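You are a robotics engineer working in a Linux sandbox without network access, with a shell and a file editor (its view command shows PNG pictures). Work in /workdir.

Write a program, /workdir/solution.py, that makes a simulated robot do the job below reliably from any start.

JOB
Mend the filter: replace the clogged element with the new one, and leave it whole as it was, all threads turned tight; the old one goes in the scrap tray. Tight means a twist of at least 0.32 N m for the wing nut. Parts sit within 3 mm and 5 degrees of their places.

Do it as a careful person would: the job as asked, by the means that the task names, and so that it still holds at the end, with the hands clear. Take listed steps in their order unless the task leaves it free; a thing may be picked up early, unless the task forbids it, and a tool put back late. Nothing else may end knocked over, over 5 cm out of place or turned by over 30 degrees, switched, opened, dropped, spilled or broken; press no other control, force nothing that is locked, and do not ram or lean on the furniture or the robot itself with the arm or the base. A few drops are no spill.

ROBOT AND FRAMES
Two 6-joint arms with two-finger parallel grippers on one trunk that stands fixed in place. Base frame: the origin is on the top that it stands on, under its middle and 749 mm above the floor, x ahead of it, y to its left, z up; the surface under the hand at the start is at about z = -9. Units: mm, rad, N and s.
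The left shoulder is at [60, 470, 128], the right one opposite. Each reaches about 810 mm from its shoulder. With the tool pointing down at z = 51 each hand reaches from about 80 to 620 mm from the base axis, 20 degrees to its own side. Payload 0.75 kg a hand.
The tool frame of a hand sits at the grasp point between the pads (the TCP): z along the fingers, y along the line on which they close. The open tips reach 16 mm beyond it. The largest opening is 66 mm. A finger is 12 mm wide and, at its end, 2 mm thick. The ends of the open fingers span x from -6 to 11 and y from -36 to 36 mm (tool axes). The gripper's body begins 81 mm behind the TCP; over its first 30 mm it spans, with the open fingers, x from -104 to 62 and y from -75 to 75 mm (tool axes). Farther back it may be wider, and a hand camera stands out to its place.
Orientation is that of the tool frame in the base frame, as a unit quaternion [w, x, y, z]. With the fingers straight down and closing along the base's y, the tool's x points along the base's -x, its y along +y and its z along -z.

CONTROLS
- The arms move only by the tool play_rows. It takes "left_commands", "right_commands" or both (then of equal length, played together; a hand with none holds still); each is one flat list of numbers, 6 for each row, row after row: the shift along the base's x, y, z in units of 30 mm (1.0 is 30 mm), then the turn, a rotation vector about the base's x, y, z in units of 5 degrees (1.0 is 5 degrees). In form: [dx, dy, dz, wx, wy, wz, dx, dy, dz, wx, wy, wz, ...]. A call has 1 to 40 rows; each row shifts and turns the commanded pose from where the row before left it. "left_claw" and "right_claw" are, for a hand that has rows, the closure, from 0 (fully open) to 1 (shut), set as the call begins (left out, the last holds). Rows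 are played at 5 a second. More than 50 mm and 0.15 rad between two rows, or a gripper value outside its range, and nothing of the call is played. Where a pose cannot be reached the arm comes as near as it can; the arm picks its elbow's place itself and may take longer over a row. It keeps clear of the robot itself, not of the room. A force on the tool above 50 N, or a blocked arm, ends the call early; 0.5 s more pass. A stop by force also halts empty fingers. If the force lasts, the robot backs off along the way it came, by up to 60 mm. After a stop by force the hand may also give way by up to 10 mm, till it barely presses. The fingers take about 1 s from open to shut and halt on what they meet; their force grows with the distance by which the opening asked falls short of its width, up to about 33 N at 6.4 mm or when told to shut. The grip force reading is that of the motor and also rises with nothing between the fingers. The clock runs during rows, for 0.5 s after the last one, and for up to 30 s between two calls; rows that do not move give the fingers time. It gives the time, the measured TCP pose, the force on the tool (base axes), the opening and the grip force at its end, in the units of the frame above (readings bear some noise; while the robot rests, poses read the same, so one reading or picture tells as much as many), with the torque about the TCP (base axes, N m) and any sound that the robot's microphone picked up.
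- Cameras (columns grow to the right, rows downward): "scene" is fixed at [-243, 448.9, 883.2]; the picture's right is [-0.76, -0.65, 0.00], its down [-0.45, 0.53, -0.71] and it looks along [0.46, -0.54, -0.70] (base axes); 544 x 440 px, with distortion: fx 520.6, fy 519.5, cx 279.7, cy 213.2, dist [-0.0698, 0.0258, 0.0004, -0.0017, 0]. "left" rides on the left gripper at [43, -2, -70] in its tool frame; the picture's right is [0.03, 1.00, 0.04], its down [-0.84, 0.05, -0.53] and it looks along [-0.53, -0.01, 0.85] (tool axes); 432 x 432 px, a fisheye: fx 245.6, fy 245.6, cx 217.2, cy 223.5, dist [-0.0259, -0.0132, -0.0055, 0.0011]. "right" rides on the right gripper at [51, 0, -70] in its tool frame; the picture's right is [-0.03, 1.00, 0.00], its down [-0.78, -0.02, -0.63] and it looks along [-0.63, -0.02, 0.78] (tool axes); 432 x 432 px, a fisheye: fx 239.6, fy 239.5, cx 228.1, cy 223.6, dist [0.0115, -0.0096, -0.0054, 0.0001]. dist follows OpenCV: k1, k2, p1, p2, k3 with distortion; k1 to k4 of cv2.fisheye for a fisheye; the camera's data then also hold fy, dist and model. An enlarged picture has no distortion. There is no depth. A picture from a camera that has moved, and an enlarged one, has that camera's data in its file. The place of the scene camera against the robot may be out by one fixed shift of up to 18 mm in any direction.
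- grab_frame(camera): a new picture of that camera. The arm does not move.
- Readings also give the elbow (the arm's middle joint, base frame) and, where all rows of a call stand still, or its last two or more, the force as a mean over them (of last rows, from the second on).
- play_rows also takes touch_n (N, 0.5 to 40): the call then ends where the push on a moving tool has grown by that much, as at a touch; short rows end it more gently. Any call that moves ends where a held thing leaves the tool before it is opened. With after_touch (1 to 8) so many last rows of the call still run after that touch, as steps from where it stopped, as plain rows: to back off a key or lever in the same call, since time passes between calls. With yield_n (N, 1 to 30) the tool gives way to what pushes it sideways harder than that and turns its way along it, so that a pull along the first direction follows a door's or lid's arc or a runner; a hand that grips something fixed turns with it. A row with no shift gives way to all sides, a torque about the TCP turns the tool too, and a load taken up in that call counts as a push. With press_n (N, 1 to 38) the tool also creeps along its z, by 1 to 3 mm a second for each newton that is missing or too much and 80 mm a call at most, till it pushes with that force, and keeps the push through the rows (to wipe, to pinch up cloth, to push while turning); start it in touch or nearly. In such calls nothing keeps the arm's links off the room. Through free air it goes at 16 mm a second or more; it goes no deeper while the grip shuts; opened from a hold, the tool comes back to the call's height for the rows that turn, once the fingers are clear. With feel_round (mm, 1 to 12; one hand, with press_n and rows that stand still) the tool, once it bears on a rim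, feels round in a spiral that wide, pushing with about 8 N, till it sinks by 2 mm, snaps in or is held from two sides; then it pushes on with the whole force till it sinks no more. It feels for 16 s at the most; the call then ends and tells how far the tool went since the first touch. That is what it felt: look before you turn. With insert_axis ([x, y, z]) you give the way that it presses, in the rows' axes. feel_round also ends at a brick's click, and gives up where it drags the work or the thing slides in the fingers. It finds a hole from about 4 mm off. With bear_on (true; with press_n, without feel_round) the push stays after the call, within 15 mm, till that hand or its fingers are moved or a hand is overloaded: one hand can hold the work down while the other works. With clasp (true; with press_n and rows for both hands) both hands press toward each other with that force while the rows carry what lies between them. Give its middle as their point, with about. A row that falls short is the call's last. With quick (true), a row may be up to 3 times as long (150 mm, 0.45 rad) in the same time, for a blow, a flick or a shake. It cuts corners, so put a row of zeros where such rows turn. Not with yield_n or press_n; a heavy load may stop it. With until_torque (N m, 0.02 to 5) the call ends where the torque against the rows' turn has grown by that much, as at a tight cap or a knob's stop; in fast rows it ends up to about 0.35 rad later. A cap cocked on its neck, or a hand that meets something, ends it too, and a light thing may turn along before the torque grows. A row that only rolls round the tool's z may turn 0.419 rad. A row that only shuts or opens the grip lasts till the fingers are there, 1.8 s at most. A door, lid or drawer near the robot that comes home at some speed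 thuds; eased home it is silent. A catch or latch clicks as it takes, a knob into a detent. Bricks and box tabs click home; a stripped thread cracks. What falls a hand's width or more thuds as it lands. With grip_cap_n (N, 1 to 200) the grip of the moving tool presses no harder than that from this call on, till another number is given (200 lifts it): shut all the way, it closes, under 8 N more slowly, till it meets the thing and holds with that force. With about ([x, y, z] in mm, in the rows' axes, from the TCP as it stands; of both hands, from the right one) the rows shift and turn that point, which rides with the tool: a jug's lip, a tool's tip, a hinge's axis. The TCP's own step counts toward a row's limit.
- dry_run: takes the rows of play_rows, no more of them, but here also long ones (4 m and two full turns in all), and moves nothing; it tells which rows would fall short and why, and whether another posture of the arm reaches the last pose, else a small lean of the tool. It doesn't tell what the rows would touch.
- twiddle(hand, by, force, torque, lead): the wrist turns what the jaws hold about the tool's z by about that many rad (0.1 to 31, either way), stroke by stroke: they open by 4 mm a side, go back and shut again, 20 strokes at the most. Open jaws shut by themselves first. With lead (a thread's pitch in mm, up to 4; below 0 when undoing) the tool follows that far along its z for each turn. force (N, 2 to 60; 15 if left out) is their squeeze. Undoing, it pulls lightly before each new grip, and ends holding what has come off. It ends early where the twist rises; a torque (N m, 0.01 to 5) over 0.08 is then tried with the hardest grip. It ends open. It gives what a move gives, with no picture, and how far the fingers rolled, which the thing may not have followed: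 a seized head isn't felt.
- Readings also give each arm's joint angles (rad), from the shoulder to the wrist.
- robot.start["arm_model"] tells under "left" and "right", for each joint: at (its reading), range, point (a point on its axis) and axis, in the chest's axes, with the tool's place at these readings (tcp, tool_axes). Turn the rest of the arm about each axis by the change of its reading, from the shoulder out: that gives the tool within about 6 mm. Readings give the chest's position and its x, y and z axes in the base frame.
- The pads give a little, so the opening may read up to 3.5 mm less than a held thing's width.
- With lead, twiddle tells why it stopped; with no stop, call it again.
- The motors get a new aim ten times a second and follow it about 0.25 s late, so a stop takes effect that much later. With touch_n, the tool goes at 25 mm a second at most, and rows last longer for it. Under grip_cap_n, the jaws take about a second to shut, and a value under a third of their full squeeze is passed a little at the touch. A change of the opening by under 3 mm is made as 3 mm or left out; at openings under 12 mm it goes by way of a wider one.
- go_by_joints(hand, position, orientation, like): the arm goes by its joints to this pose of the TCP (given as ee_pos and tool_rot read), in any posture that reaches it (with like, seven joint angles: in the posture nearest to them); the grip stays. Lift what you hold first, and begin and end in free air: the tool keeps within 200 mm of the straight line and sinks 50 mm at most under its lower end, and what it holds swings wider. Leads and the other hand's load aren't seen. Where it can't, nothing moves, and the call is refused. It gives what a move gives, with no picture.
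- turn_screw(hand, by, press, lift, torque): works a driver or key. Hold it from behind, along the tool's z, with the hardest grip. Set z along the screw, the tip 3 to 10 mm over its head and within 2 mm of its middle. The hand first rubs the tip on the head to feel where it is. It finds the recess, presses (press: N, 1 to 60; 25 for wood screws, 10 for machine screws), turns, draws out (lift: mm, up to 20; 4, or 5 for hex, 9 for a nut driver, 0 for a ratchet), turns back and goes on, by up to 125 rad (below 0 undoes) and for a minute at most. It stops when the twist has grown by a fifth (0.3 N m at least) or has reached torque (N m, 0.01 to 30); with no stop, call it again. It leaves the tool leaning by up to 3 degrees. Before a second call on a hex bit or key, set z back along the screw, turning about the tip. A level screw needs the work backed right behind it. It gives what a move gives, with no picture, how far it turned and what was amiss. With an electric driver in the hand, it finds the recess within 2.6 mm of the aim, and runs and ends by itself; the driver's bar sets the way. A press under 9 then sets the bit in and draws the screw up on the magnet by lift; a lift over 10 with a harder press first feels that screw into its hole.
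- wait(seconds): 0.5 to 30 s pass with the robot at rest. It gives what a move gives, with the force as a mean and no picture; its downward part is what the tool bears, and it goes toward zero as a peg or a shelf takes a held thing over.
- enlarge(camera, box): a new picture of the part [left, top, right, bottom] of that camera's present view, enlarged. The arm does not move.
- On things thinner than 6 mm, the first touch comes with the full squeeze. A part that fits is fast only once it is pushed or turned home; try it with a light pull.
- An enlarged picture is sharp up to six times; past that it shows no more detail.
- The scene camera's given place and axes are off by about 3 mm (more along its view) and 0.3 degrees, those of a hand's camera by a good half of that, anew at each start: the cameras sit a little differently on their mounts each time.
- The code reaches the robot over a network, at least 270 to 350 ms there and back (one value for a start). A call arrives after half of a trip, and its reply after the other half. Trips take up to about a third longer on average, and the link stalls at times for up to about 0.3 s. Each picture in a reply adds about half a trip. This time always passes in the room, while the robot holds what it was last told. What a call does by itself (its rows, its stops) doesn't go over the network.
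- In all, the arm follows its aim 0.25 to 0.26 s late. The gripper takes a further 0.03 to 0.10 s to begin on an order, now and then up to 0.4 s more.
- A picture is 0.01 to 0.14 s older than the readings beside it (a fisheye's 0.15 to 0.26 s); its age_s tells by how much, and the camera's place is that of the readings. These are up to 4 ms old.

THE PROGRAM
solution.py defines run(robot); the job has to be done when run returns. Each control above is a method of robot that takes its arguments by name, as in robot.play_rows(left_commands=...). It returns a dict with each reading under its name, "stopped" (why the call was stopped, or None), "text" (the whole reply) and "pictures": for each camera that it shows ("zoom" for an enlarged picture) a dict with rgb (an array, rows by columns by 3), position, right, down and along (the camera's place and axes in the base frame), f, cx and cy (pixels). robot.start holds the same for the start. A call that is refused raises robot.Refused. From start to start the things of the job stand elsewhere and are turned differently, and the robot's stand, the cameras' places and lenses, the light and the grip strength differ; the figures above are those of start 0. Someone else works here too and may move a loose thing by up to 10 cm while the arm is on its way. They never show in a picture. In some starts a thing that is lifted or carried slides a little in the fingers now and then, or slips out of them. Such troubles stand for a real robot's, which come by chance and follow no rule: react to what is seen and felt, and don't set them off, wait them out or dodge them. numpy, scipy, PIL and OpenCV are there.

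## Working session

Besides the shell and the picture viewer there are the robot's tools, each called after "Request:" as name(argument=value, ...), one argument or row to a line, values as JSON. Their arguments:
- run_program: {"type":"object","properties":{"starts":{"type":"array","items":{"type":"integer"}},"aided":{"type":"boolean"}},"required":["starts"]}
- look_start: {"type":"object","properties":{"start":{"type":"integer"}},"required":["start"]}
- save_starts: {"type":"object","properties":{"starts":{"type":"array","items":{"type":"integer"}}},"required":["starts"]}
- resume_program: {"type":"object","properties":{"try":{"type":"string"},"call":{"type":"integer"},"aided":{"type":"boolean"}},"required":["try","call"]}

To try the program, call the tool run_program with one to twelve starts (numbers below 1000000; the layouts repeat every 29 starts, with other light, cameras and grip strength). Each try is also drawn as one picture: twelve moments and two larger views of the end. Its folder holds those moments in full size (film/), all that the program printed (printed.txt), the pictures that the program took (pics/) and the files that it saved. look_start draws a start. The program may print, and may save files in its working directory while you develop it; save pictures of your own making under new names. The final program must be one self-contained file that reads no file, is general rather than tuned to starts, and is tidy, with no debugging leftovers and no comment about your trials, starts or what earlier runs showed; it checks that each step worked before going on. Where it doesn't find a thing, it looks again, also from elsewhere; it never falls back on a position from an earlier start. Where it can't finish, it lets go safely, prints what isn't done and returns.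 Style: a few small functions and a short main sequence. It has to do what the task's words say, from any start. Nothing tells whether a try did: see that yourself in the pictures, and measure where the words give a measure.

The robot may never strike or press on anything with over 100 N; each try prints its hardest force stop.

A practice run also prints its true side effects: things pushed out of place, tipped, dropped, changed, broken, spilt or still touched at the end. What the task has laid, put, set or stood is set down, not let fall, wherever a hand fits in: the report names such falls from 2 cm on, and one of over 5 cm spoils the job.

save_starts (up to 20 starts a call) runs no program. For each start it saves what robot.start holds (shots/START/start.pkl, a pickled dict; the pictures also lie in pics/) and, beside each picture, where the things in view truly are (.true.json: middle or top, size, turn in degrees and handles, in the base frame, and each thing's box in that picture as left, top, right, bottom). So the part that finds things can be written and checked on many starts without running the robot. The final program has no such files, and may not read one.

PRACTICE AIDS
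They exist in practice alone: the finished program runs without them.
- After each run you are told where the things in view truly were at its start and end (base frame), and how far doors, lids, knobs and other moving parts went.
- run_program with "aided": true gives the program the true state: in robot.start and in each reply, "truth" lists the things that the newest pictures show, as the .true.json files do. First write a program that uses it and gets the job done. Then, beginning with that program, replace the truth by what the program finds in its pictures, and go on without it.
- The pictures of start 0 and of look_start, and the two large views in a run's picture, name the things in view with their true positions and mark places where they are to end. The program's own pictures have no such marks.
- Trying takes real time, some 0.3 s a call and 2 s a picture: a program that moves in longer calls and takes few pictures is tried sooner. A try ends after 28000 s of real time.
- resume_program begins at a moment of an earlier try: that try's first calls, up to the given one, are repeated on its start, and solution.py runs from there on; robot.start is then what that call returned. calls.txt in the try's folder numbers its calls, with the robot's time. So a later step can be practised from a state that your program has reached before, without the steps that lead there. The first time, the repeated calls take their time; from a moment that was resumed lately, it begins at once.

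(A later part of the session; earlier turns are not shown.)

```bash
cd /workdir; cat src/a_geom.py src/b_view.py src/c_shapes.py
```

```text
"""Replaces the clogged element of the diesel filter. Lengths are in mm, angles in rad."""
import itertools

import cv2
import numpy as np
from scipy import ndimage
from scipy.optimize import least_squares
from scipy.spatial.transform import Rotation

X, Y, Z = np.eye(3)


class Trouble(Exception):
    """A step did not work."""


# ---------------------------------------------------------------- poses

def rot(vector):
    return Rotation.from_rotvec(vector).as_matrix()


def rotvec(matrix):
    return Rotation.from_matrix(matrix).as_rotvec()


def pose(place=(0, 0, 0), axes=np.eye(3)):
    result = np.eye(4)
    result[:3, :3], result[:3, 3] = axes, place
    return result


def axes_pose(place, axes):
    """The pose with the given, slightly rounded, x, y and z axes."""
    return pose(place, Rotation.from_matrix(np.transpose(axes)).as_matrix())


def turn(vector):
    return pose(axes=rot(vector))


def step_pose(step):
    return pose(step[:3], rot(step[3:6]))


def step_of(change):
    return np.r_[change[:3, 3], rotvec(change[:3, :3])]


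def raised(frame, height):
    return pose(Z * height) @ frame


def heading(vector):
    return np.arctan2(vector[1], vector[0])


def level(frame):
    return pose(frame[:3, 3], rot(Z * heading(frame[:, 0])))


def apply(frame, points):
    return np.asarray(points) @ frame[:3, :3].T + frame[:3, 3]


def norm(vectors):
    return np.linalg.norm(vectors, axis=-1)


def unit(vectors):
    return vectors / np.maximum(norm(vectors), 1e-9)[..., None]


def wrap(angle, period=2 * np.pi):
    return (angle + period / 2) % period - period / 2


inv = np.linalg.inv


# ---------------------------------------------------------------- pictures

class View:
    """A picture with its lens and the pose of its camera."""

    def __init__(self, picture, gains=1.0):
        self.lens = picture
        self.image = cv2.GaussianBlur(np.asarray(picture["rgb"], np.float32), (0, 0), 0.7) * np.float32(gains)
        self.camera = axes_pose(picture["position"], [picture[k] for k in ("right", "down", "along")])

    def project(self, points):
        lens, local = self.lens, apply(inv(self.camera), points)
        flat = local[..., :2] / np.maximum(local[..., 2:], 1e-3)
        radius = np.maximum(norm(flat), 1e-9)[..., None]
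        if lens.get("model") == "fisheye":
            angle = np.arctan(radius)
            flat = flat / radius * angle * np.polyval([*lens["dist"][::-1], 1], np.minimum(angle, 1.1) ** 2)
        elif "dist" in lens:
            flat = flat * np.polyval([lens["dist"][1], lens["dist"][0], 1], np.minimum(radius, 1) ** 2)
        return flat * [lens["f"], lens.get("fy", lens["f"])] + [lens["cx"], lens["cy"]]

    def sample(self, pixels):
        """The colours at these pixels; NaN outside the picture."""
        at = [pixels[..., 1], pixels[..., 0]]
        return np.stack([ndimage.map_coordinates(self.image[..., c], at, order=1, cval=np.nan) for c in range(3)], -1)

    def tinge(self, points, tint):
        """How strongly the picture has this tint at these points, whatever its brightness; 0 outside it."""
        colours = self.sample(self.project(points))
        return np.nan_to_num(colours @ tint / (colours.mean(-1) + 20))


def edge_offsets(view, pixels, normals, tints, reach):
    """For each pixel: how far along its normal the likeliest edge lies, and how clear that is (0 to 1)."""
    steps = np.arange(-2 * reach - 2, 2 * reach + 2.1, 0.5)
    line = pixels[:, None] + steps[:, None] * normals[:, None]
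    beside = (normals[:, ::-1] * [1, -1])[:, None]
    colours = np.mean([view.sample(line + k * beside) for k in (-1.5, 0, 1.5)], 0)
    fall = np.nan_to_num(colours[:, :-4] - colours[:, 4:])
    signal = np.where(tints.any(1)[:, None], np.einsum("nkc,nc->nk", fall, tints), norm(fall) / 2)
    before, middle, after = signal[:, :-2], signal[:, 1:-1], signal[:, 2:]
    peaks = (middle > before) & (middle >= after) & (middle > 2)
    places = steps[3:-3] + 0.25 * (after - before) / np.maximum(2 * middle - before - after, 1e-6) * peaks
    best = np.argmax(peaks * np.sqrt(np.abs(middle)) * np.exp(-0.5 * (places / reach) ** 2), 1)
    best = np.arange(len(best)), best
    return places[best], peaks[best] * np.clip((middle[best] - 2) / 5, 0, 1)


def fit(view, outline, guess, slack, reach=4.0):
    """Slides an outline from its guessed pose onto the edges of the picture.

    slack: how far the guess may be off along and about its own axes; reach: how far to seek edges.
    Returns the pose, the weight matrix of that measurement and the share of the outline that was seen.
    """
    frame, stiffness = guess, np.diag(1 / np.square(slack))
    for stage in range(9):
        points, tangents, tints = outline(apply(inv(frame), view.camera[:3, 3]))
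        pixels = view.project(apply(frame, points))
        normals = unit(view.project(apply(frame, points + 0.1 * tangents)) - pixels)[:, ::-1] * [-1, 1]
        slopes = np.transpose([((view.project(apply(frame @ step_pose(step), points)) - pixels) * normals).sum(1)
                               for step in np.eye(6) * 1e-4]) / 1e-4
        width = max(1.5, reach * np.median(norm(slopes[:, :3])) * 0.65 ** stage)
        offsets, clear = edge_offsets(view, pixels, normals, tints, width)
        step = np.zeros(6)
        for _ in range(5):
            weights = clear / (1 + ((offsets - slopes @ step) / (0.7 * width)) ** 2) ** 2 / (0.5 * width) ** 2
            weight = slopes.T * weights @ slopes
            pull = slopes.T @ (weights * offsets) - stiffness @ step_of(inv(guess) @ frame)
            step = np.linalg.solve(weight + stiffness, pull)
        frame = frame @ step_pose(step)
    view.dbg = pixels, normals, offsets, clear, slopes @ step  # DEBUG
    return frame, weight, np.mean(clear * (np.abs(offsets - slopes @ step) < 1.2))


def scores(view, outline, frames, gap=3.0):
    """How well (-1 to 1) the colours on both sides of the outline suit each of these neighbouring poses."""
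    edge = outline(apply(inv(frames[len(frames) // 2]), view.camera[:3, 3]))
    points, tangents, tints = edge[:, ::1 + edge.shape[1] // 90]
    outward = gap * np.cross(tangents, Z)
    inner, outer = (view.sample(view.project(side @ frames[:, :3, :3].transpose(0, 2, 1) + frames[:, None, :3, 3]))
                    for side in (points - outward, points + outward))
    contrast = np.nan_to_num(((inner - outer) * tints).sum(-1))
    return np.mean(contrast / (np.abs(contrast) + 8), 1)


def grid(reach, spacing):
    """Level offsets within a circle."""
    line = np.arange(-(reach // spacing), reach // spacing + 1) * spacing
    offsets = np.array(list(itertools.product(line, line, [0.0])))
    return offsets[norm(offsets) <= reach]


def shifted(frame, offsets):
    frames = np.tile(frame, (len(offsets), 1, 1))
    frames[:, :3, 3] += offsets
    return frames


# ---------------------------------------------------------------- outlines
# An outline maps the place of the eye to edge points, their tangents (the thing lies on their left)
# and tints: the mix of red, green and blue in which the thing exceeds what lies beside it.

ANY, BRIGHT, DARK = (0, 0, 0), (0.2, 0.2, 0.2), (-0.3, -0.3, -0.3)
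NOT_GREEN, BLUE, BRASS = (0.5, -1, 0.5), (-0.3, -0.7, 1), (0.7, 0.1, -0.6)
AMBER, BROWN, NOT_BLUE = (0.9, -0.3, -0.5), (1, -0.7, -0.3), (0.1, 0, -0.8)


def edges(starts, ends, tint):
    return np.array([(starts + ends) / 2, unit(ends - starts), np.broadcast_to(tint, starts.shape)])


def path(corners, tint, spacing=3.0):
    sides = [np.linspace(a, b, 2 + int(norm(np.subtract(b, a)) / spacing)) for a, b in zip(corners, corners[1:])]
    return np.hstack([edges(side[:-1], side[1:], tint) for side in sides])


def circle(radius, height, tint, count=72, centre=(0, 0)):
    angles = np.linspace(0, 2 * np.pi, count + 1)
    points = np.c_[radius * np.cos(angles), radius * np.sin(angles), 0 * angles] + [*centre, height]
    return edges(points[:-1], points[1:], tint)


def facing(rim, eye):
    """Which of the walls under a level rim the eye sees."""
    return ((eye - rim[0]) * np.cross(rim[1], Z)).sum(1) > 0


def silhouette(rim, depth, eye):
    """The outline of an upright prism: its top rim, or its foot where the wall shows."""
    rim[0, facing(rim, eye), 2] -= depth
    return rim


def unhidden(outline, eye, radius, top):
    """The part of an outline that a cylinder round the z axis does not hide."""
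    points, sight = outline[0], eye - outline[0]
    nearest = -(points * sight)[:, :2].sum(1) / np.maximum(norm(sight[:, :2]) ** 2, 1e-9)
    nearest = np.clip(nearest, 0, np.maximum((top - points[:, 2]) / sight[:, 2], 0))
    return outline[:, norm((points + sight * nearest[:, None])[:, :2]) > radius]


def base_outline(eye, hidden=(31, 134)):
    """The plate, its bolts and the seat, at nominal size; the origin is on the table under the stud."""
    plate = path([(75, 55, 5), (-75, 55, 5), (-75, -55, 5), (75, -55, 5), (75, 55, 5)], NOT_GREEN)
    hexagon = [(6.24 * np.cos(a), 6.24 * np.sin(a), 12.1) for a in np.arange(7) * np.pi / 3]
    tops = [path(np.add(hexagon, (x, y, 0)), BRIGHT, 4) for x in (-63.1, 63.1) for y in (-43.1, 43.1)]
    return unhidden(np.hstack([silhouette(plate, 3.4, eye), circle(34.3, 35.7, BRIGHT, 36), *tops]), eye, *hidden)


def filter_outline(eye):
    return np.hstack([base_outline(eye), silhouette(circle(29, 128.9, BLUE, 120), 8.9, eye)])


def scaled(outline, scale):
    return lambda eye: outline(eye / scale) * np.array([scale, 1, 1])[:, None, None]


def fingers_outline(width):
    finger = np.add([(12.2, 10.46, -4.1), (8.3, 1.5, 15.75), (8.3, -0.05, 15.75), (-1.5, -0.16, 15.5),
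                     (-17.85, 4.42, -29.1)], Y * width / 2)
    both = np.hstack([path(finger, DARK, 1), path(finger[::-1] * [1, -1, 1], DARK, 1)])
    return lambda eye: both


def cover_outline(eye):
    return silhouette(circle(29, 8.9, BLUE, 120), 8.9, eye)


def nut_outline(eye):
    side = np.array([(7.6, -1.85, 13), (12.2, -1.85, 22), (13, -1.85, 23), (20.5, -1.85, 22.3)])
    wing = np.vstack([side, side[::-1] * [1, -1, 1]])
    return np.hstack([circle(7.1, 12, BRASS, 36), circle(4.24, 12, np.negative(BRASS), 24),
                      path(wing, BRASS, 1.5), path(wing * [-1, -1, 1], BRASS, 1.5)])


def flanks(eye, low, high, tint, radius):
    """The two upright edges of a cylinder."""
    bearing, half = np.arctan2(eye[1], eye[0]), np.arccos(min(radius / max(norm(eye[:2]), 1), 0.99))
    left, right = (rot(Z * (bearing + angle)) @ X * radius for angle in (-half, half))
    return np.hstack([path([left + Z * high, left + Z * low], tint), path([right + Z * low, right + Z * high], tint)])


def near_half(rim, eye):
    return rim[:, facing(rim, eye)]


def ring_outline(eye):
    return np.hstack([silhouette(circle(29, 25.3, AMBER, 120), 25.3, eye), flanks(eye, 2, 23, AMBER, 29),
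                      near_half(circle(25.3, 25.3, np.negative(AMBER)), eye)])


def old_outline(eye):
    top = circle(29, 56.7, BROWN, 120)
    top[2, facing(top, eye)] = BRIGHT
    return np.hstack([top, near_half(circle(29, 0, NOT_BLUE, 120), eye), flanks(eye, 8, 46, NOT_BLUE, 28.4)])


def new_outline(eye):
    return np.hstack([circle(29, 56.7, BRIGHT, 120), circle(4.7, 56.7, DARK, 20), near_half(circle(29, 0, ANY, 120), eye)])
```

```bash
cd /workdir; cat src/d_arm.py src/e_cal.py
```

```text
# ---------------------------------------------------------------- arms

DOWN = np.diag([-1.0, 1.0, -1.0])
TIP = 16.0
LINK_WEIGHTS = 7.8, 7.4, 6.9
SAG = np.array([0, 3.6, 0, 2.2, 0, 0, 0]) / 1000
FRICTION = np.array([5, 10, 0, 5.5, 2, 1.5, 6]) / 1000


class Arm:
    """One arm, driven in true poses: it corrects for its joints' offsets, sag and friction."""

    def __init__(self, robot, side):
        self.robot, self.side = robot, side
        self.model = {key: np.array(value) for key, value in robot.start["arm_model"][side].items()}
        self.chest = pose(robot.start["chest position"])
        self.shoulder = apply(self.chest, self.model["point"][1])
        self.home = self.shoulder * [1, 0.75, 0] + [190, 0, 330]
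        self.sense = np.sign(self.model["axis"][6] @ self.model["tool_axes"][2])
        self.errors = np.zeros(14)
        self.part = None
        self.bias = np.zeros(7)
        self.note(robot.start)
        self.aim = self.solve(pose(self.tool[:3, 3] + 7 * Z, DOWN), self.joints)
        first = View(robot.start["pictures"][side])
        self.mount = inv(self.tool) @ first.camera
        fingers = np.vstack([grid(5, 0.5) + (12, y, -25) for y in (-50, 50)])
        grey = np.nanmedian(first.sample(first.project(apply(self.tool, fingers))), 0) + 5
        self.gains = np.clip(grey.mean() / grey, 0.8, 1.25)

    def chain(self, joints):
        """The tool's pose, and a point on each joint's axis and that axis."""
        frames = [self.chest]
        for point, axes in zip(self.model["point"], rot(self.model["axis"] * (joints - self.model["at"])[:, None])):
            frames.append(frames[-1] @ pose(point - axes @ point, axes))
        points = np.array([apply(f, p) for f, p in zip(frames, self.model["point"])])
        axes = np.array([f[:3, :3] @ a for f, a in zip(frames, self.model["axis"])])
        return frames[-1] @ axes_pose(self.model["tcp"], self.model["tool_axes"]), points, axes

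    def load(self, joints):
        """The torque of the arm's own weight on each joint."""
        tool, points, axes = self.chain(joints)
        middles = points[[1, 3]].mean(0), points[[3, 5]].mean(0), apply(tool, (-10, 0, -130))
        return sum((np.cross(middle - points, -Z * weight) * axes).sum(1) * (np.arange(7) <= last) / 1000
                   for middle, weight, last in zip(middles, LINK_WEIGHTS, (1, 3, 6)))

    def bend(self, joints):
        """By how much the joints truly stand off these readings."""
        return self.errors[:7] + self.errors[7:] * self.load(joints)

    def true_pose(self, joints):
        return self.chain(joints + self.bend(joints))[0]

    def solve(self, target, joints):
        """The joint angles near the given ones that put the chain's tool at the target."""
        for _ in range(30):
            tool, points, axes = self.chain(joints)
            miss = np.r_[target[:3, 3] - tool[:3, 3], 200 * rotvec(target[:3, :3] @ tool[:3, :3].T)]
            if norm(miss) < 0.01:
                return joints
            step = np.linalg.lstsq(np.c_[np.cross(axes, tool[:3, 3] - points), 200 * axes].T, miss, rcond=1e-6)[0]
            joints = joints + step * min(1, 0.3 / np.abs(step).max())
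        raise Trouble(f"the {self.side} arm does not reach {target[:3, 3].round()}")

    def note(self, reply):
        w, x, y, z = reply[self.side + "_tool_rot"]
        read = pose(reply[self.side + "_ee_pos"], Rotation.from_quat([x, y, z, w]).as_matrix())
        self.joints = self.solve(read, np.array(reply[self.side + "_joint angles"]))
        self.tool = self.true_pose(self.joints)
        self.width = reply[self.side + "_width"]
        self.push = reply[self.side + "_contact_force"][2]
        self.twist = reply[self.side + "_ft_torque"][2]
        self.reply = reply

    def play(self, aims, **options):
        """Sends the motors through these joint angles, one to a row."""
        poses, rows = [self.chain(aim)[0] for aim in [self.aim, *aims]], []
        for a, b in zip(poses, poses[1:]):
            row = np.r_[(b - a)[:3, 3] / 30, np.degrees(rotvec(b[:3, :3] @ a[:3, :3].T)) / 5]
            count = 1 + int(max(norm(row[:3]), norm(row[3:])) / 1.65)
            rows += [row / count] * count
        for first in range(0, len(rows), 40):
            commands = {self.side + "_commands": np.ravel(rows[first:first + 40]).tolist()}
            self.note(self.robot.play_rows(**commands, **options))
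            if self.reply["stopped"]:
                self.aim = self.joints
                raise Trouble(f"the {self.side} arm was stopped: {self.reply['stopped']}")
        self.aim = aims[-1]

    def roll_to(self, target):
        """How far the wrist has to turn for this pose."""
        return self.sense * (wrap(self.solve(target, self.joints)[6] - self.errors[6]) - self.joints[6])

    def course(self, target, pace):
        """The joint readings along the straight way to a pose, and the share of the way at each."""
        roll = self.roll_to(target)
        shift = (target - self.tool)[:3, 3]
        swing = rotvec(target[:3, :3] @ rot(-Z * roll) @ self.tool[:3, :3].T)
        count = 1 + int(1.5 * max(norm(shift), 200 * norm(swing + roll * target[:3, 2])) / pace)
        parts, course = np.polyval([-2, 3, 0, 0], np.linspace(0, 1, count + 1)), [self.joints]
        for part in parts[1:]:
            axes = rot(part * swing) @ self.tool[:3, :3] @ rot(Z * part * roll)
            true = self.solve(pose(self.tool[:3, 3] + part * shift, axes), course[-1])
            course.append(true - self.bend(true - self.bend(true)))
        return np.clip(course, *self.model["range"].T), parts

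    def move(self, target, pace=26.0, free=True):
        """Moves the tool to a pose, leading each joint by its friction; learns from moves in free air."""
        course, parts = self.course(target, pace)
        rates = np.diff(course, axis=0) / np.diff(parts)[:, None]
        leads = np.sign(rates) * (np.abs(rates) > 0.0012) * FRICTION
        aims = [joints + self.bias + lead - SAG * self.load(joints) for joints, lead in zip(course[1:], leads)]
        self.play(aims + aims[-1:] * 2)
        if free:
            self.bias = self.bias + 0.5 * np.clip(course[-1] - self.joints, -0.01, 0.01)

    def settle(self, target, within=0.5, pace=26.0):
        """Moves to a pose in free air and corrects till the tool is there."""
        for allowed in within * np.linspace(1, 2, 12):
            swing = norm(rotvec(target[:3, :3] @ self.tool[:3, :3].T))
            if norm((target - self.tool)[:3, 3] * [1, 1, 0.5]) < allowed and swing < 0.02 * allowed:
                return
            self.move(target, pace)

    def lower(self, target, beyond=0.0):
        """Goes down to a pose or beyond it in short steps, till something bears the tool; returns the way left."""
        pushes, stalls = [3.0], 0
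        while (left := (self.tool - target)[2, 3]) > 1 - beyond and stalls < 5:
            self.move(raised(target, max(left - np.clip(left / 3, 2.5, 6), -beyond) - stalls), 5, free=False)
            LOW.append('%.1f/%.0f' % ((self.tool - target)[2, 3], self.push))  # DEBUG
            if (self.tool - target)[2, 3] < left - 1:
                pushes, stalls = pushes + [self.push], 0
            else:
                stalls += 5 if self.push > np.percentile(pushes, 30) + 8 else 1
        print('    lower', *LOW[-7:]); LOW.clear()  # DEBUG
        return left

    def rise(self, height, pace=8.0):
        """Moves straight up; returns how far the tool followed."""
        before = self.tool
        self.move(raised(before, height), pace, free=False)
        return (self.tool - before)[2, 3]

    def roll(self, angle, pace=0.14):
        """Turns the wrist alone, clockwise from above; a push or pull on the tool stays."""
        aims = np.linspace(self.aim, self.aim + self.sense * angle * np.eye(7)[6], 2 + int(abs(angle) / pace))
        self.play([*aims[1:], aims[-1]])

    def claw(self, closure):
        self.play([self.aim] * 3, **{self.side + "_claw": closure})

    def hand(self, place, yaw=0.0, lean=0.0):
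        """The pose with the fingers down, turned by yaw from the arm's heading and leaning outward."""
        heading = np.arctan2(*(place - self.shoulder)[1::-1])
        return pose(place, rot(Z * (heading + yaw)) @ rot(-Y * lean) @ DOWN)

    def reaches(self, tool):
        wrist = apply(tool, (0, 0, -200)) - self.shoulder
        return norm(wrist) < 588 and norm(wrist[:2]) > 170

    def look(self, points=None):
        """A picture of the hand's camera, enlarged onto these points if any are given."""
        if points is None:
            view = View(self.robot.grab_frame(camera=self.side)["pictures"][self.side], self.gains)
        else:
            whole = View(self.robot.start["pictures"][self.side])
            whole.camera = self.tool @ self.mount
            pixels, size = whole.project(points), len(whole.image)
            half = np.clip(np.ptp(pixels, axis=0).max() / 2, 36, 150)
            middle = np.clip((pixels.min(0) + pixels.max(0)) / 2, half, size - half)
            box = np.r_[middle - half, middle + half].astype(int).tolist()
            view = View(self.robot.enlarge(camera=self.side, box=box)["pictures"]["zoom"], self.gains)
        view.camera = self.tool @ self.mount
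        return view


# ---------------------------------------------------------------- finding the filter, calibrating on it

def hull(frame, radius, low, high):
    """Points round an upright cylinder."""
    return apply(frame, np.vstack([circle(radius, height, ANY, 12)[0] for height in (low, high)]))


def measure_mount(arm):
    """Corrects the camera's place on the hand by where it shows the fingers."""
    view = arm.look(hull(arm.tool, 40, -10, TIP))
    seen, _, share = fit(view, fingers_outline(arm.width), arm.tool, [2.5] * 3 + [0.003] * 3)
    share > 0.8 or print('mount', share, step_of(inv(arm.tool) @ seen))  # DEBUG
    if share > 0.6:
        arm.mount = inv(seen) @ view.camera
    return share > 0.6


def spot_filter(view, guess, reach, tilt):
    """The likeliest pose of the whole filter near a guess, as fit returns it."""
    covers = shifted(raised(guess, 120), grid(reach, 3.5))
    marks, found = scores(view, cover_outline, covers), []
    for _ in range(1 + int(reach / 80)):
        best = covers[marks.argmax()]
        marks[norm((covers - best)[:, :3, 3]) < 40] = -1
        cover = fit(view, cover_outline, best, [20, 20, 10, 0.01, 0.01, 0.01])[0]
        yaws = np.array([pose(-120 * Z, rot(Z * yaw)) for yaw in np.arange(-20, 20) * np.pi / 40])
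        bases = np.vstack([cover @ turn(lean) @ yaws for lean in grid(tilt, 0.025)])
        base = bases[scores(view, base_outline, bases).argmax()]
        found.append(fit(view, filter_outline, base, [20, 20, 30, 0.05, 0.05, 0.2]))
    return max(found, key=lambda result: result[2])


def calibrate(arms, sightings, base):
    """Fits the arms' errors to their sightings of the filter; returns its pose, its scale and the misfit."""
    def unpack(values):
        for arm, errors in zip(arms, values[5:].reshape(2, 14)):
            arm.errors = errors
        return pose(values[:3]) @ base @ turn(Z * values[3]), 1 + values[4]

    def misfits(values):
        frame, scale = unpack(values)
        cameras = [step_of(inv(arm.true_pose(joints) @ arm.mount) @ frame @ pose(seen[:3, 3] * scale, seen[:3, :3]))
                   for arm, joints, seen in sightings]
        return np.r_[np.ravel(np.divide(cameras, [0.3] * 3 + [0.0013] * 3)), values / spread]

    joint_spread = [0.02, 0.015, 1, 0.03, 0.06, 0.06, 0.06, 1, 0.002, 1, 0.008, 0.01, 0.01, 0.01]
    spread = np.array([30, 30, 15, 0.2, 0.1] + joint_spread * 2)
    result = least_squares(misfits, np.zeros(33), x_scale=spread, loss="soft_l1", f_scale=2, max_nfev=25)
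    return *unpack(result.x), np.sqrt(np.mean(result.fun[:-33] ** 2))


def within_reach(arm, place, yaw=0.0, lean=0.0):
    """A pose of the hand at this place, leaning more and turned less if the arm is too short otherwise."""
    for more in np.linspace(0, 1, 21):
        tool = arm.hand(place, yaw * (1 - 0.7 * more), lean + more * (1.2 - lean))
        if arm.reaches(tool):
            return tool
    raise Trouble(f"the {arm.side} arm does not reach {np.round(place)}")


def rest(arm):
    """Takes the hand up and out of the way, where it looks over the table."""
    arm.move(arm.hand(arm.home))


VIEWPOINTS = (((-10, 0, 250), 0, 0), ((-30, 45, 225), -0.7, 0), ((-90, 0, 225), 0, 0.35),
              ((-30, -45, 225), 0.7, 0), ((5, 0, 210), 0.3, 0), ((-5, 0, 205), -0.3, 0))


def sight_filter(arm, base):
    """Looks at the filter from several sides; returns the joints and the camera's pose against it for each."""
    sightings, guess = [], base
    for offset, yaw, lean in VIEWPOINTS:
        place = base[:3, 3] + arm.hand(base[:3, 3])[:3, :3] @ DOWN @ offset
        arm.settle(within_reach(arm, place, yaw, lean), within=3)
        view = arm.look(np.vstack([hull(guess, 95, 0, 0), hull(guess, 40, 130, 130)]))
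        seen, _, share = spot_filter(view, guess, 60, 0.16)
        share > 0.55 or print('sight', arm.side, share, seen[:3, 3])  # DEBUG
        if share > 0.55:
            sightings.append((arm, arm.joints, inv(seen) @ view.camera))
            guess = pose(seen[:3, 3], base[:3, :3])
    return sightings


def find_filter(robot, arms):
    """Roughly where the filter stands, from the first pictures or else from new ones."""
    def views():
        yield from (View(robot.start["pictures"][name]) for name in ("right", "left", "scene"))
        for arm, yaw in itertools.product(arms, (0, 0.5, -0.5)):
            arm.move(arm.hand(arm.tool[:3, 3], yaw))
            yield arm.look()

    for view in views():
        seen, _, share = spot_filter(view, pose(250 * X), 330, 0.16)
        if share > 0.65:
            eye = view.camera[:3, 3]
            place = eye + (seen[:3, 3] - eye) * eye[2] / (eye[2] - seen[2, 3])
            return pose(place, rot(Z * np.arctan2(seen[1, 0], seen[0, 0])))
    raise Trouble("the filter was not found")


def survey(robot, arms):
    """Calibrates both arms; returns the filter's pose and its size against the nominal one."""
    for arm in arms:
        rest(arm)
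    base, sightings = find_filter(robot, arms), []
    for arm in arms:
        measure_mount(arm)
        sightings += sight_filter(arm, base)
        arm.move(raised(arm.tool, 10))
        rest(arm)
    base, scale, misfit = calibrate(arms, sightings, base)
    print('cal', base[:3, 3], np.round([58 * scale, misfit], 2))  # DEBUG
    return base, scale
```

```bash
cd /workdir; cat src/f_bench.py src/g_hand.py
```

```text
# ---------------------------------------------------------------- the things on the bench

STUD_TOP, THREAD_TOP, PITCH = 147.0, 142.0, 1.25


class Part:
    """A loose part. Its frame lies in the middle of its foot; the fingertips hold it at hold above that."""

    def __init__(self, name, outline, base, scale, **sizes):
        self.name, self.outline = name, scaled(outline, scale)
        self.radius, self.height, self.hold = (sizes[key] * scale for key in ("radius", "height", "hold"))
        self.span = sizes.get("span", 58) * scale
        self.winged = "span" in sizes
        self.frame = self.seat = raised(base, sizes["seat"] * scale)
        self.held = None


class Bench:
    """The arms, the filter's pose and size, and where its parts were last seen."""

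    def __init__(self, arms, base, scale):
        self.arms = sorted(arms, key=lambda arm: norm(arm.shoulder - base[:3, 3]))
        self.base, self.scale = base, scale
        self.stud_top = base[2, 3] + STUD_TOP * scale
        self.nut = Part("wing nut", nut_outline, base, scale, radius=22, height=24, hold=5, seat=134, span=16)
        self.cover = Part("cover", cover_outline, base, scale, radius=29, height=14, hold=4, seat=120)
        self.ring = Part("sight ring", ring_outline, base, scale, radius=29, height=26, hold=11, seat=94)
        self.old = Part("old element", old_outline, base, scale, radius=29, height=58, hold=38, seat=36)
        self.new = Part("new element", new_outline, base, scale, radius=29, height=58, hold=38, seat=36)
        self.parts = [self.nut, self.cover, self.ring, self.old, self.new]

    def obstacles(self, site):
        """Points on the mast, the stud and the parts, except on what stands at the site of the work."""
        posts = [(pose(), 27, 700), (pose(), 52, 45), (self.base, 5, STUD_TOP * self.scale)]
        posts += [(part.frame, part.radius, part.height) for part in self.parts]
        return np.vstack([apply(frame, circle(radius, z, ANY, 12)[0]) for frame, radius, top in posts
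                          if norm((frame - site)[:2, 3]) > 20 for z in np.arange(top, 0, -30)])

    def on_stud(self, frame):
        return norm((frame - self.base)[:2, 3]) < 25

    def table(self, height=0.0):
        """A square grid of points over the table, 5 mm apart."""
        x, y = np.mgrid[-100:600:5, -700:700:5]
        return np.dstack([x, y, np.full(x.shape, self.base[2, 3] + height)])


def match(view, part, frames, tilt=0.01):
    """The likeliest pose of a part, at or near one of these, and the share of its outline that shows there."""
    best = frames[scores(view, part.outline, frames, 1.5).argmax()]
    frame, _, share = fit(view, part.outline, best, [2, 2, 2, tilt, tilt, 0.2], 1.5)
    return frame, share


def sight(arm, part, guess, reach, heights=(-3, 0, 3)):
    """Looks for a part standing close to a guess, as match."""
    view = arm.look(hull(guess, part.radius + reach + 5, min(heights), max(heights) + part.height))
    frames = shifted(guess, np.vstack([grid(reach, max(reach / 8, 1)) + Z * z for z in heights]))
    if part.winged:
        frames = np.vstack([frames @ turn(Z * yaw) for yaw in np.arange(-12, 13) * np.pi / 24])
    log_see(arm, part, view, guess, *match(view, part, frames), reach, 0)  # DEBUG
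    return match(view, part, frames)


def see(arm, part, guess, reach=6.0, heights=(-3, 0, 3)):
    """Measures anew where a part stands."""
    frame, share = sight(arm, part, level(guess), reach, heights)
    if share < 0.5:
        raise Trouble(f"the {part.name} is not where it was expected")
    part.frame = level(frame)


def overviews(bench, arm):
    """Pictures of the table all round the arm's resting place."""
    for yaw in np.array([0, 1, -1, 2, -2]) * -np.sign(arm.shoulder[1]):
        travel(bench, arm, arm.hand(arm.home, yaw))
        yield arm.look()


def search(bench, part):
    """Looks over the table till the part is found standing on it."""
    places = bench.table().reshape(-1, 3)
    for arm in sorted(bench.arms, key=lambda arm: norm(arm.shoulder - part.frame[:3, 3] + 100 * Y)):
        for view in overviews(bench, arm):
            near = places[norm((places - view.camera[:3, 3])[:, :2]) < 400]
            frames = shifted(pose(), near)
            frames[:, :3, :3] = rot(np.arctan2(*(view.camera[:3, 3] - near).T[1::-1])[:, None] * Z)
            marks = scores(view, part.outline, frames, 4)
            for _ in range(3):
                best = frames[marks.argmax()]
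                marks[norm(near - best[:3, 3]) < 50] = -1
                frame, share = sight(arm, part, best, 8)
                around = view.tinge(apply(frame, circle(50, 0, ANY)[0]), NOT_GREEN)
                print('search', part.name, frame[:3, 3], share, np.mean(around < -0.04))  # DEBUG
                if share > 0.7 and np.mean(around < -0.02) > 0.3:
                    part.frame = level(frame)
                    return
        travel(bench, arm, arm.hand(arm.home))
    raise Trouble(f"the {part.name} was not found")


def room_on(table, view):
    """For each point of the table: how far round it the picture shows plain green."""
    shades = ndimage.median_filter(np.log(np.nan_to_num(view.sample(view.project(table))) + 20), (3, 3, 1))
    plain = ndimage.morphological_gradient(shades, (3, 3, 1)).max(-1) < 0.2
    green = ndimage.median_filter(view.tinge(table, NOT_GREEN), 7) < -0.015
    return ndimage.distance_transform_edt(np.pad(plain & green, 1), 5)[1:-1, 1:-1]


def free_spot(bench, arm, part):
    """A pose on bare table, with room for the hand round it."""
    table = bench.table()
    taken = [(pose(), 75), (bench.base, 75)] + [(other.frame, 0) for other in bench.parts if other is not part]
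    apart = np.min([norm((table - frame[:3, 3])[..., :2]) - size for frame, size in taken], 0)
    handy = (apart > 105) & (np.abs(norm((table - arm.shoulder)[..., :2]) - 340) < 120)
    for least in (85, 60):
        for view in overviews(bench, arm):
            room = room_on(table, view) * handy
            costs = norm(table - bench.base[:3, 3]) - 2 * np.minimum(room, 115)
            if room.max() > least:
                return pose(table[room > least][costs[room > least].argmin()])
    raise Trouble(f"there is no room to lay the {part.name} down")


def tray_in(bench, view):
    """The middle of the tray's floor, if the picture shows the whole tray."""
    table = bench.table(28)
    red = (view.tinge(table, NOT_GREEN) > 0.1) & (view.tinge(table, BRASS) > 0.3)
    for border in cv2.findContours(red.astype(np.uint8), cv2.RETR_EXTERNAL, cv2.CHAIN_APPROX_NONE)[0]:
        middle, sides, _ = cv2.minAreaRect(table[border[:, 0, 1], border[:, 0, 0], :2].astype(np.float32))
        min(sides) < 50 or print('tray', np.round(middle), np.round(sides))  # DEBUG
        if 105 < min(sides) < 175 and 130 < max(sides) < 205:
            return pose([*middle, bench.base[2, 3] + 4])
    return None


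def find_tray(bench):
    for arm in sorted(bench.arms, key=lambda arm: arm.side):
        for view in overviews(bench, arm):
            if (tray := tray_in(bench, view)) is not None:
                return tray
    raise Trouble("the scrap tray was not found")


# ---------------------------------------------------------------- picking and placing

HAND_BOXES = np.array([[(-104, -75, -230), (70, 75, -81)], [(-25, -55, -81), (20, 55, TIP)],
                       [(30, -25, -100), (70, 25, -55)]])


def clearance(tool, points):
    """How far the hand keeps off these points; below 0 if they lie inside it."""
    local = apply(inv(tool), points)[:, None]
    outside = np.maximum(HAND_BOXES[:, 0] - local, local - HAND_BOXES[:, 1])
    return np.min(norm(np.maximum(outside, 0)) + np.minimum(outside.max(-1), 0))


def crowding(tools, points):
    return max(0, 25 - min(clearance(tool, points) for tool in tools)) / 10


def aloft(bench, tool, below=0.0):
    """The pose straight above at which the fingers, and what hangs this far below them, clear the filter."""
    return raised(tool, max(0, bench.base[2, 3] + 158 * bench.scale + 12 + TIP + below - tool[2, 3]))


def travel(bench, arm, target):
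    """Goes up, across, round the mast if that is in the way, and down to a pose."""
    if norm((target - arm.tool)[:2, 3]) > 10 or norm(rotvec(target[:3, :3] @ arm.tool[:3, :3].T)) > 0.2:
        below = arm.part.hold if arm.part else 0
        start, end = aloft(bench, arm.tool, below), aloft(bench, target, below)
        if (start - arm.tool)[2, 3] > 2:
            arm.move(start, 15, free=False)
        between = [arm.true_pose(joints) for joints in arm.course(end, 50)[0]]
        mast = np.vstack([hull(pose(), 27, z, z + 30) for z in range(150, 600, 60)])
        tightest = min(between, key=lambda tool: clearance(tool, mast))
        if crowding([tightest], mast) > crowding([start, end], mast) + 0.3:
            arm.move(pose(unit(tightest[:3, 3] * [1, 1, 0]) * 200 + tightest[2, 3] * Z, tightest[:3, :3]))
        arm.move(end)
    arm.move(target, 15)


def grip_pose(arm, part, frame, yaw, lean):
    tips = arm.hand(frame[:3, 3] + Z * part.hold, yaw, lean)
    return tips @ pose((-0.8 if part.winged else -3.4, 0, -TIP))


def wing_yaws(arm, frame):
    """The hand's yaws at which the fingers close across the nut's wings."""
    straight = arm.hand(frame[:3, 3])
    yaws = wrap(np.arctan2(frame[1, 0], frame[0, 0]) - np.arctan2(straight[1, 0], straight[0, 0]) + np.array([0, np.pi]))
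    return yaws[np.abs(yaws) < 2.8]


def best_yaw(bench, arm, part, frame, lean, yaws=np.linspace(-2.4, 2.4, 25)):
    """The cost and the yaw of the handiest grip on the part at this place."""
    points, choices = bench.obstacles(frame), [(np.inf, 0.0)]
    for yaw in yaws:
        low = grip_pose(arm, part, frame, yaw, lean)
        high = aloft(bench, low, part.hold)
        if arm.reaches(low) and arm.reaches(high):
            choices.append((0.3 * abs(yaw) + crowding([low, (low + high) / 2, high], points), yaw))
    return min(choices)


def plan(bench, part, goal):
    """The arm and the lean that suit both the part's place and the goal."""
    choices = [(lean + sum(best_yaw(bench, arm, part, frame, lean)[0] for frame in (part.frame, goal)), arm, lean)
               for arm in bench.arms for lean in ([0.0] if part.winged else np.arange(0, 0.9, 0.08))]
    cost, arm, lean = min(choices, key=lambda choice: choice[0])
    print('plan', part.name, arm.side, 'lean %.2f cost %.2f' % (lean, cost), part.frame[:3, 3], goal[:3, 3])  # DEBUG
    if cost > 8:
        raise Trouble(f"no hand gets at the {part.name}")
    for other in bench.arms:
        if other is not arm and norm(other.tool[:3, 3] - other.home) > 20:
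            travel(bench, other, other.hand(other.home))
    return arm, lean


def holds(arm, part):
    return arm.part is part and -5 < arm.width - part.span < 4


def seize(arm, part):
    arm.claw(1)
    arm.part, part.held = part, inv(arm.tool) @ part.frame
    if not holds(arm, part):
        raise Trouble(f"the fingers did not close on the {part.name}")


def check_hold(arm, part):
    """Measures how the part sits in the fingers, in which it may have slid."""
    if not holds(arm, part):
        raise Trouble(f"the {part.name} has left the fingers")
    tips, slides = pose(Z * TIP), grid(10, 1.25)[:, [0, 2, 1]]
    frames = np.vstack([arm.tool @ shifted(tips @ turn(Y * swing) @ inv(tips) @ part.held, slides)
                        for swing in np.linspace(-0.3, 0.3, 13)])
    view = arm.look(hull(arm.tool @ part.held, part.radius + 10, 0, part.height))
    frame, share = match(view, part, frames, 0.03)
    log_see(arm, part, view, arm.tool @ part.held, frame, share, 10, 1)  # DEBUG
    if share > 0.5:
        part.held = inv(arm.tool) @ frame
    return share > 0.5


def pick(bench, arm, part, lean):
    """Looks at the part from close above, lowers the open fingers round it and grips it."""
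    over = part.height - part.hold
    for height, reach in ((max(over + 35, 70), 14), (over + 8, 4)):
        yaws = {"yaws": wing_yaws(arm, part.frame)} if part.winged else {}
        yaw = best_yaw(bench, arm, part, part.frame, lean, **yaws)[1]
        travel(bench, arm, raised(grip_pose(arm, part, part.frame, yaw, lean), height))
        see(arm, part, part.frame, reach)
    grip = grip_pose(arm, part, part.frame, yaw, lean)
    arm.settle(raised(grip, over + 6))
    if arm.lower(grip) > 3:
        raise Trouble(f"the fingers did not get round the {part.name}")
    arm.settle(grip, 0.7)
    seize(arm, part)
    show(arm, 'shut', grip)  # DEBUG


def upright_over(tool, held, goal):
    """The tool's pose, near the given one, that stands the held part upright at the goal."""
    tool = turn(np.cross((tool @ held)[:3, 2], Z)) @ tool
    return pose((goal - tool @ held)[:3, 3]) @ tool


def bring(bench, arm, part, goal, tool):
    """Carries the held part to above the goal; returns the tool's pose, near the one given, that puts it there."""
    entry = bench.stud_top - goal[2, 3] if bench.on_stud(goal) else 50
    travel(bench, arm, raised(upright_over(tool, part.held, goal), entry + 20))
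    for _ in range(2):
        check_hold(arm, part)
        tool = upright_over(tool, part.held, goal)
        arm.settle(raised(tool, entry + 6), 0.4 if bench.on_stud(goal) else 1.5)
    return tool


def slip_on(bench, arm, part, goal, tool):
    """Lowers the held part over the stud, feeling round for it if the hole misses."""
    tool, offsets = bring(bench, arm, part, goal, tool), grid(2.6, 1.1)
    for offset in offsets[np.argsort(norm(offsets))]:
        target = pose(offset) @ tool
        if offset.any():
            arm.rise(4)
            arm.settle(raised(target, (arm.tool - target)[2, 3]))
        left = arm.lower(target, 6)
        show(arm, 'slip', tool)  # DEBUG
        if left < 2.5 and holds(arm, part):
            return
    raise Trouble(f"the {part.name} does not go onto the stud")


def let_go(arm, closure=0.0):
    arm.rise(0)
    arm.claw(closure)
    arm.part = None


def place(bench, arm, part, goal, lean):
    """Sets the held part down at the goal and checks that it stands there."""
    tool = grip_pose(arm, part, goal, best_yaw(bench, arm, part, goal, lean)[1], lean)
    if bench.on_stud(goal):
        slip_on(bench, arm, part, goal, tool)
    elif abs(arm.lower(bring(bench, arm, part, goal, tool), 15)) > 12:
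        raise Trouble(f"the {part.name} did not come down on the table")
    let_go(arm)
    part.frame = level(arm.tool @ part.held)
    arm.rise(part.height - part.hold + 15)
    see(arm, part, part.frame, 10)
    if bench.on_stud(goal) and norm((part.frame - goal)[:3, 3]) > 2.8:
        raise Trouble(f"the {part.name} is not seated")
```

```bash
cd /workdir; cat src/h_nut.py src/i_main.py dev/dbg.py; cat tools/common.py tools/seen.py tools/ed.py
```

```text
# ---------------------------------------------------------------- the wing nut

HALF_STROKE = 1.6
TIGHT = 0.75


def stroke_middle(bench, arm):
    """The yaw round which the hand has room for a good half turn over the stud."""
    points = bench.obstacles(bench.base)

    def cost(middle):
        tools = [grip_pose(arm, bench.nut, bench.nut.seat, middle + yaw, 0) for yaw in np.linspace(-1.7, 1.7, 15)]
        return 0.1 * abs(middle) + np.mean([crowding([tool], points) ** 2 for tool in tools])

    return min(np.linspace(-1.2, 1.2, 13), key=cost)


def grip_nut(bench, arm, near):
    """Grips the nut on the stud by its hub, at a yaw close to the one given; returns that yaw."""
    nut = bench.nut
    off = wrap(wing_yaws(arm, nut.frame)[0] - near, np.pi)
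    yaw = near + np.sign(off) * max(abs(off) - 0.3, 0)
    yaw -= np.pi * np.sign(yaw) * (abs(yaw) > 2.85)
    grip = arm.hand(np.r_[bench.base[:2, 3], nut.frame[2, 3] + nut.hold + TIP], yaw)
    if (arm.tool - grip)[2, 3] > 10:
        arm.settle(raised(grip, nut.height + 5), 1)
    else:
        arm.roll(arm.roll_to(grip))
    arm.settle(grip, 0.8, 8)
    seize(arm, nut)
    return yaw


def lift_nut(bench, arm):
    """Pulls lightly on the held nut; tells whether it has come off the stud."""
    nut = bench.nut
    if arm.rise(4) < 1.5 or arm.rise(5) < 2:
        return False
    see(arm, nut, nut.frame, 2, range(0, 14, 2))
    nut.held = inv(arm.tool) @ nut.frame
    return nut.frame[2, 3] > bench.stud_top - 2


def unscrew(bench, arm):
    """Turns the nut off in half turns; ends holding it."""
    nut, middle = bench.nut, stroke_middle(bench, arm)
    travel(bench, arm, raised(grip_pose(arm, nut, nut.frame, middle, 0), 40))
    see(arm, nut, nut.seat, 2, range(0, 10, 2))
    for _ in range(25):
        arm.roll(grip_nut(bench, arm, middle - HALF_STROKE) - middle - HALF_STROKE)
        show(arm, 'off', nut.seat)  # DEBUG
        see(arm, nut, nut.frame, 2)
        if (nut.frame - bench.base)[2, 3] > (THREAD_TOP - 1.3) * bench.scale and lift_nut(bench, arm):
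            return
        let_go(arm, 0.1)
    raise Trouble("the wing nut does not come off")


def turn_down(arm, angle, step):
    """Turns the held nut clockwise, in ever shorter steps as it resists; tells whether it has come tight."""
    while angle > 0.01:
        arm.roll(min(step, angle))
        angle -= step
        if arm.twist > 0.27:
            show(arm, 'tight')  # DEBUG
            step = 0.025
        if arm.twist > TIGHT:
            return True
    return False


def screw_on(bench, arm):
    """Sets the held nut on the stud and turns it down in half turns till it is tight on the cover."""
    nut, middle = bench.nut, stroke_middle(bench, arm)
    start = raised(bench.base, THREAD_TOP * bench.scale)
    yaw = middle + HALF_STROKE
    slip_on(bench, arm, nut, start, grip_pose(arm, nut, start, yaw, 0))
    nut.frame = start
    for stroke in range(25):
        wary = stroke == 0 or (nut.frame - nut.seat)[2, 3] < 2
        tight = turn_down(arm, yaw - middle + HALF_STROKE, 0.13 if wary else 0.8)
        show(arm, 'on', nut.seat)  # DEBUG
        let_go(arm, 0.1)
        see(arm, nut, nut.frame, 2)
        if tight:
            break
        yaw = grip_nut(bench, arm, middle + HALF_STROKE)
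        arm.rise(-2)
    arm.rise(40)
    if not tight or (nut.frame - nut.seat)[2, 3] > 1.5:
        raise Trouble("the wing nut did not come tight on the cover")


# ---------------------------------------------------------------- the job

def relocate(bench, arm, part):
    """Finds a part again: where it was last seen, on the stud, or anywhere on the table."""
    for guess in (part.frame, part.seat):
        travel(bench, arm, within_reach(arm, guess[:3, 3] * [1, 1, 0] + Z * (bench.stud_top + 60)))
        frame, share = sight(arm, part, level(guess), 20, range(-3, 10, 3))
        if share > 0.6:
            part.frame = level(frame)
            return
    arm.robot.grab_frame(camera='scene')  # DEBUG
    search(bench, part)


def recover(bench, arm, part, lean):
    """Leaves the hand empty and the part standing at a known place."""
    arm.rise(0)
    if holds(arm, part) and not (part.winged and bench.on_stud(arm.tool) and not lift_nut(bench, arm)):
        place(bench, arm, part, free_spot(bench, arm, part), lean)
    else:
        let_go(arm)
        arm.move(aloft(bench, arm.tool), 15, free=False)
        relocate(bench, arm, part)


def transfer(bench, part, find_goal):
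    """Takes a part to a goal; after a mishap it finds the part again and starts over."""
    arm = lean = None
    for _ in range(5):
        try:
            if arm:
                recover(bench, arm, part, lean)
            goal = find_goal()
            arm, lean = plan(bench, part, goal)
            if part.winged and bench.on_stud(part.frame):
                unscrew(bench, arm)
            else:
                pick(bench, arm, part, lean)
            if part.winged and bench.on_stud(goal):
                screw_on(bench, arm)
            else:
                place(bench, arm, part, goal, lean)
            return
        except Trouble as trouble:
            print(f"Trying again: {trouble}")
    raise Trouble(f"the {part.name} could not be moved")


def run(robot):
    arms = [Arm(robot, side) for side in ("left", "right")]
    try:
        bench = Bench(arms, *survey(robot, arms))
        search(bench, bench.new)
        for part in (bench.nut, bench.cover, bench.ring):
            transfer(bench, part, lambda: free_spot(bench, bench.arms[0], part))
        transfer(bench, bench.old, lambda: find_tray(bench))
        for part in (bench.new, bench.ring, bench.cover, bench.nut):
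            transfer(bench, part, lambda: part.seat)
        travel(bench, bench.arms[0], bench.arms[0].hand(bench.arms[0].home))
        print("Done")
    except Trouble as trouble:
        print(f"Not done: {trouble}")

import pickle,builtins
np.set_printoptions(precision=1,suppress=True,linewidth=200)
BLIND=()
SEEN=[];LOW=[];ARMS=[]
def print(*a):
    with open('log.txt','a') as f: builtins.print(*a,file=f)
    if str(a[0]).startswith(('Trying','Not done','Done')): builtins.print(*a)
def show(arm,tag='',ref=None):
    r=arm.reply;d=arm.side;T=arm.tool
    print(' ',tag,'t%.0f'%r['time'],T[:3,3]-(0 if ref is None else ref[:3,3]),'q7 %.2f lag %.3f'%(arm.joints[6],arm.aim[6]-arm.joints[6]),'Fz',r[d+'_contact_force'][2],'T',arm.twist,'w',arm.width)
def log_see(arm,part,view,guess,frame,share,reach,tilt):
    SEEN.append(1)
    with open('seen.pkl','ab') as f: pickle.dump(dict(name=part.name,lens={**view.lens,'rgb':cv2.imencode('.png',np.asarray(view.lens['rgb'],np.uint8))[1]},gains=arm.gains,camera=view.camera,tool=arm.tool,guess=guess,frame=frame,share=share,reach=reach,tilt=tilt,width=arm.width,seat=part.seat,scale=part.height/{'w':24,'c':14,'s':26,'o':58,'n':58}[part.name[0]]),f)
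    print('    see%d'%(len(SEEN)-1),part.name,'%.2f'%share,'d',(frame-guess)[:3,3],'seat',(frame-part.seat)[:3,3],'tilt',np.degrees(frame[:2,2]),'hand',apply(inv(arm.tool),frame[:3,3]))
_note=Arm.note
def note(self,reply):
    _note(self,reply)
    ex=[l for l in reply['text'].split('\n') if not l.startswith(('left','right','chest','time'))]
    if ex and reply['time']>0: print('TEXT',reply['time'],self.side,*ex)
Arm.note=note
import sys,pickle,glob,os,json
for f in sorted(glob.glob('/workdir/src/*.py')): exec(compile(open(f).read(),f,'exec'))
np.set_printoptions(precision=2,suppress=True,linewidth=190)
def draw(view,k=2,label=''):
    im=cv2.resize(np.array(view.lens['rgb']),None,fx=k,fy=k,interpolation=cv2.INTER_CUBIC)
    if hasattr(view,'dbg'):
        px,n,o,c,s=view.dbg
        for p,nn,oo,cc,ss in zip(px,n,o,c,s):
            q=(p+nn*ss+.5)*k-.5
            if np.abs(q).max()<5000: cv2.circle(im,tuple(np.round(q).astype(int)),1,(0,255,0) if cc>.3 and abs(oo-ss)<1.2 else (255,0,0),-1)
    cv2.putText(im,label,(4,14),0,.5,(255,255,0),1)
    return im
def montage(ims,cols,out='/workdir/v/m.png'):
    h=max(i.shape[0] for i in ims);w=max(i.shape[1] for i in ims)
    W=np.zeros((h*((len(ims)+cols-1)//cols),w*cols,3),np.uint8)
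    for k,i in enumerate(ims): W[h*(k//cols):h*(k//cols)+i.shape[0],w*(k%cols):w*(k%cols)+i.shape[1]]=i
    cv2.imwrite(out,W[...,::-1])
def loadpic(f):
    p=json.load(open(f[:-4]+'.json'));p['rgb']=cv2.imread(f)[...,::-1].copy();return p
def joint(views,outl,G,keys,F,widths,shared=False,gsig=3,psig=[50,50,50,1,1,1],group=None,anchor=None):
    """outl(i,eye,g) ; optimise dims G[keys] and poses F"""
    n=len(F);K=len(keys)
    for width in widths:
        H=np.zeros((K+6*n,)*2);b=np.zeros(K+6*n);E=[]
        for i,v in enumerate(views):
            j=0 if shared else group[i] if group else i;fr=F[j];eye=apply(inv(fr),v.camera[:3,3])
            P,T,C=outl(i,eye,G);px=v.project(apply(fr,P));nr=unit(v.project(apply(fr,P+.1*T))-px)[:,::-1]*[-1,1]
            J=[((v.project(apply(fr,outl(i,eye,{**G,k:G[k]+1e-4})[0]))-px)*nr).sum(1) for k in keys]+[((v.project(apply(fr@step_pose(s),P))-px)*nr).sum(1) for s in np.eye(6)*1e-4]
            J=np.transpose(J)/1e-4;o,c=edge_offsets(v,px,nr,C,max(width,1.5));w=c/(1+(o/(.7*width))**2)**2
            ix=np.r_[:K,K+6*j:K+6*j+6];H[np.ix_(ix,ix)]+=J.T*w@J;b[ix]+=J.T@(w*o);E+=list(np.abs(o[c>.5]));v.dbg=px,nr,o,c,0*o
        if anchor: b[K:]-=np.concatenate([step_of(inv(a)@f)/np.square(psig) for a,f in zip(anchor,F)])
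        s=np.linalg.solve(H+np.diag(1/np.square(np.r_[[gsig]*K,np.tile(psig,n)])),b)
        for k,x in zip(keys,s):G[k]+=x
        for j in range(n):F[j]=F[j]@step_pose(s[K+6*j:K+6*j+6])
    print('median px',np.median(E).round(3),{k:round(float(v),2) for k,v in G.items()})

def readpose(r,side):
    w,x,y,z=r[side+'_tool_rot']
    return pose(r[side+'_ee_pos'],Rotation.from_quat([x,y,z,w]).as_matrix())
def loadseen(run):
    out=[]
    with open(glob.glob(f'/workdir/runs/{run}/seen.pkl')[0],'rb') as f:
        while 1:
            try: d=pickle.load(f)
            except EOFError: return out
            d['lens']['rgb']=cv2.imdecode(d['lens']['rgb'],1);out.append(d)
def viewof(d):
    v=View(d['lens'],d['gains']);v.camera=d['camera'];return v
from common import *
S=loadseen(sys.argv[1]);ims=[]
for i in map(int,sys.argv[4:]):
    d=S[i];ims.append(draw(viewof(d),float(sys.argv[3]),f"{i} {d['name']} {d['share']:.2f}"))
montage(ims,int(sys.argv[2]))
def sub(f,*pairs):
    f='/workdir/'+f;s=open(f).read()
    for a,b in zip(pairs[::2],pairs[1::2]):
        assert s.count(a)==1,(s.count(a),a);s=s.replace(a,b)
    open(f,'w').write(s)
def func(f,name,text):
    """replace a top-level function/class or a method (name starting with 4 spaces)"""
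    import re
    f='/workdir/'+f;s=open(f).read();ind=name[:len(name)-len(name.lstrip())]
    m=re.search(r'^%s(def|class) %s\b.*?(?=\n+^ {0,%d}\S|\Z)'%(ind,name.strip(),len(ind)),s,re.S|re.M);assert m,name
    s=s[:m.start()]+text.strip('\n')+s[m.end():]
    open(f,'w').write(re.sub(r'\n{4,}','\n\n\n',s).rstrip('\n')+'\n')
```

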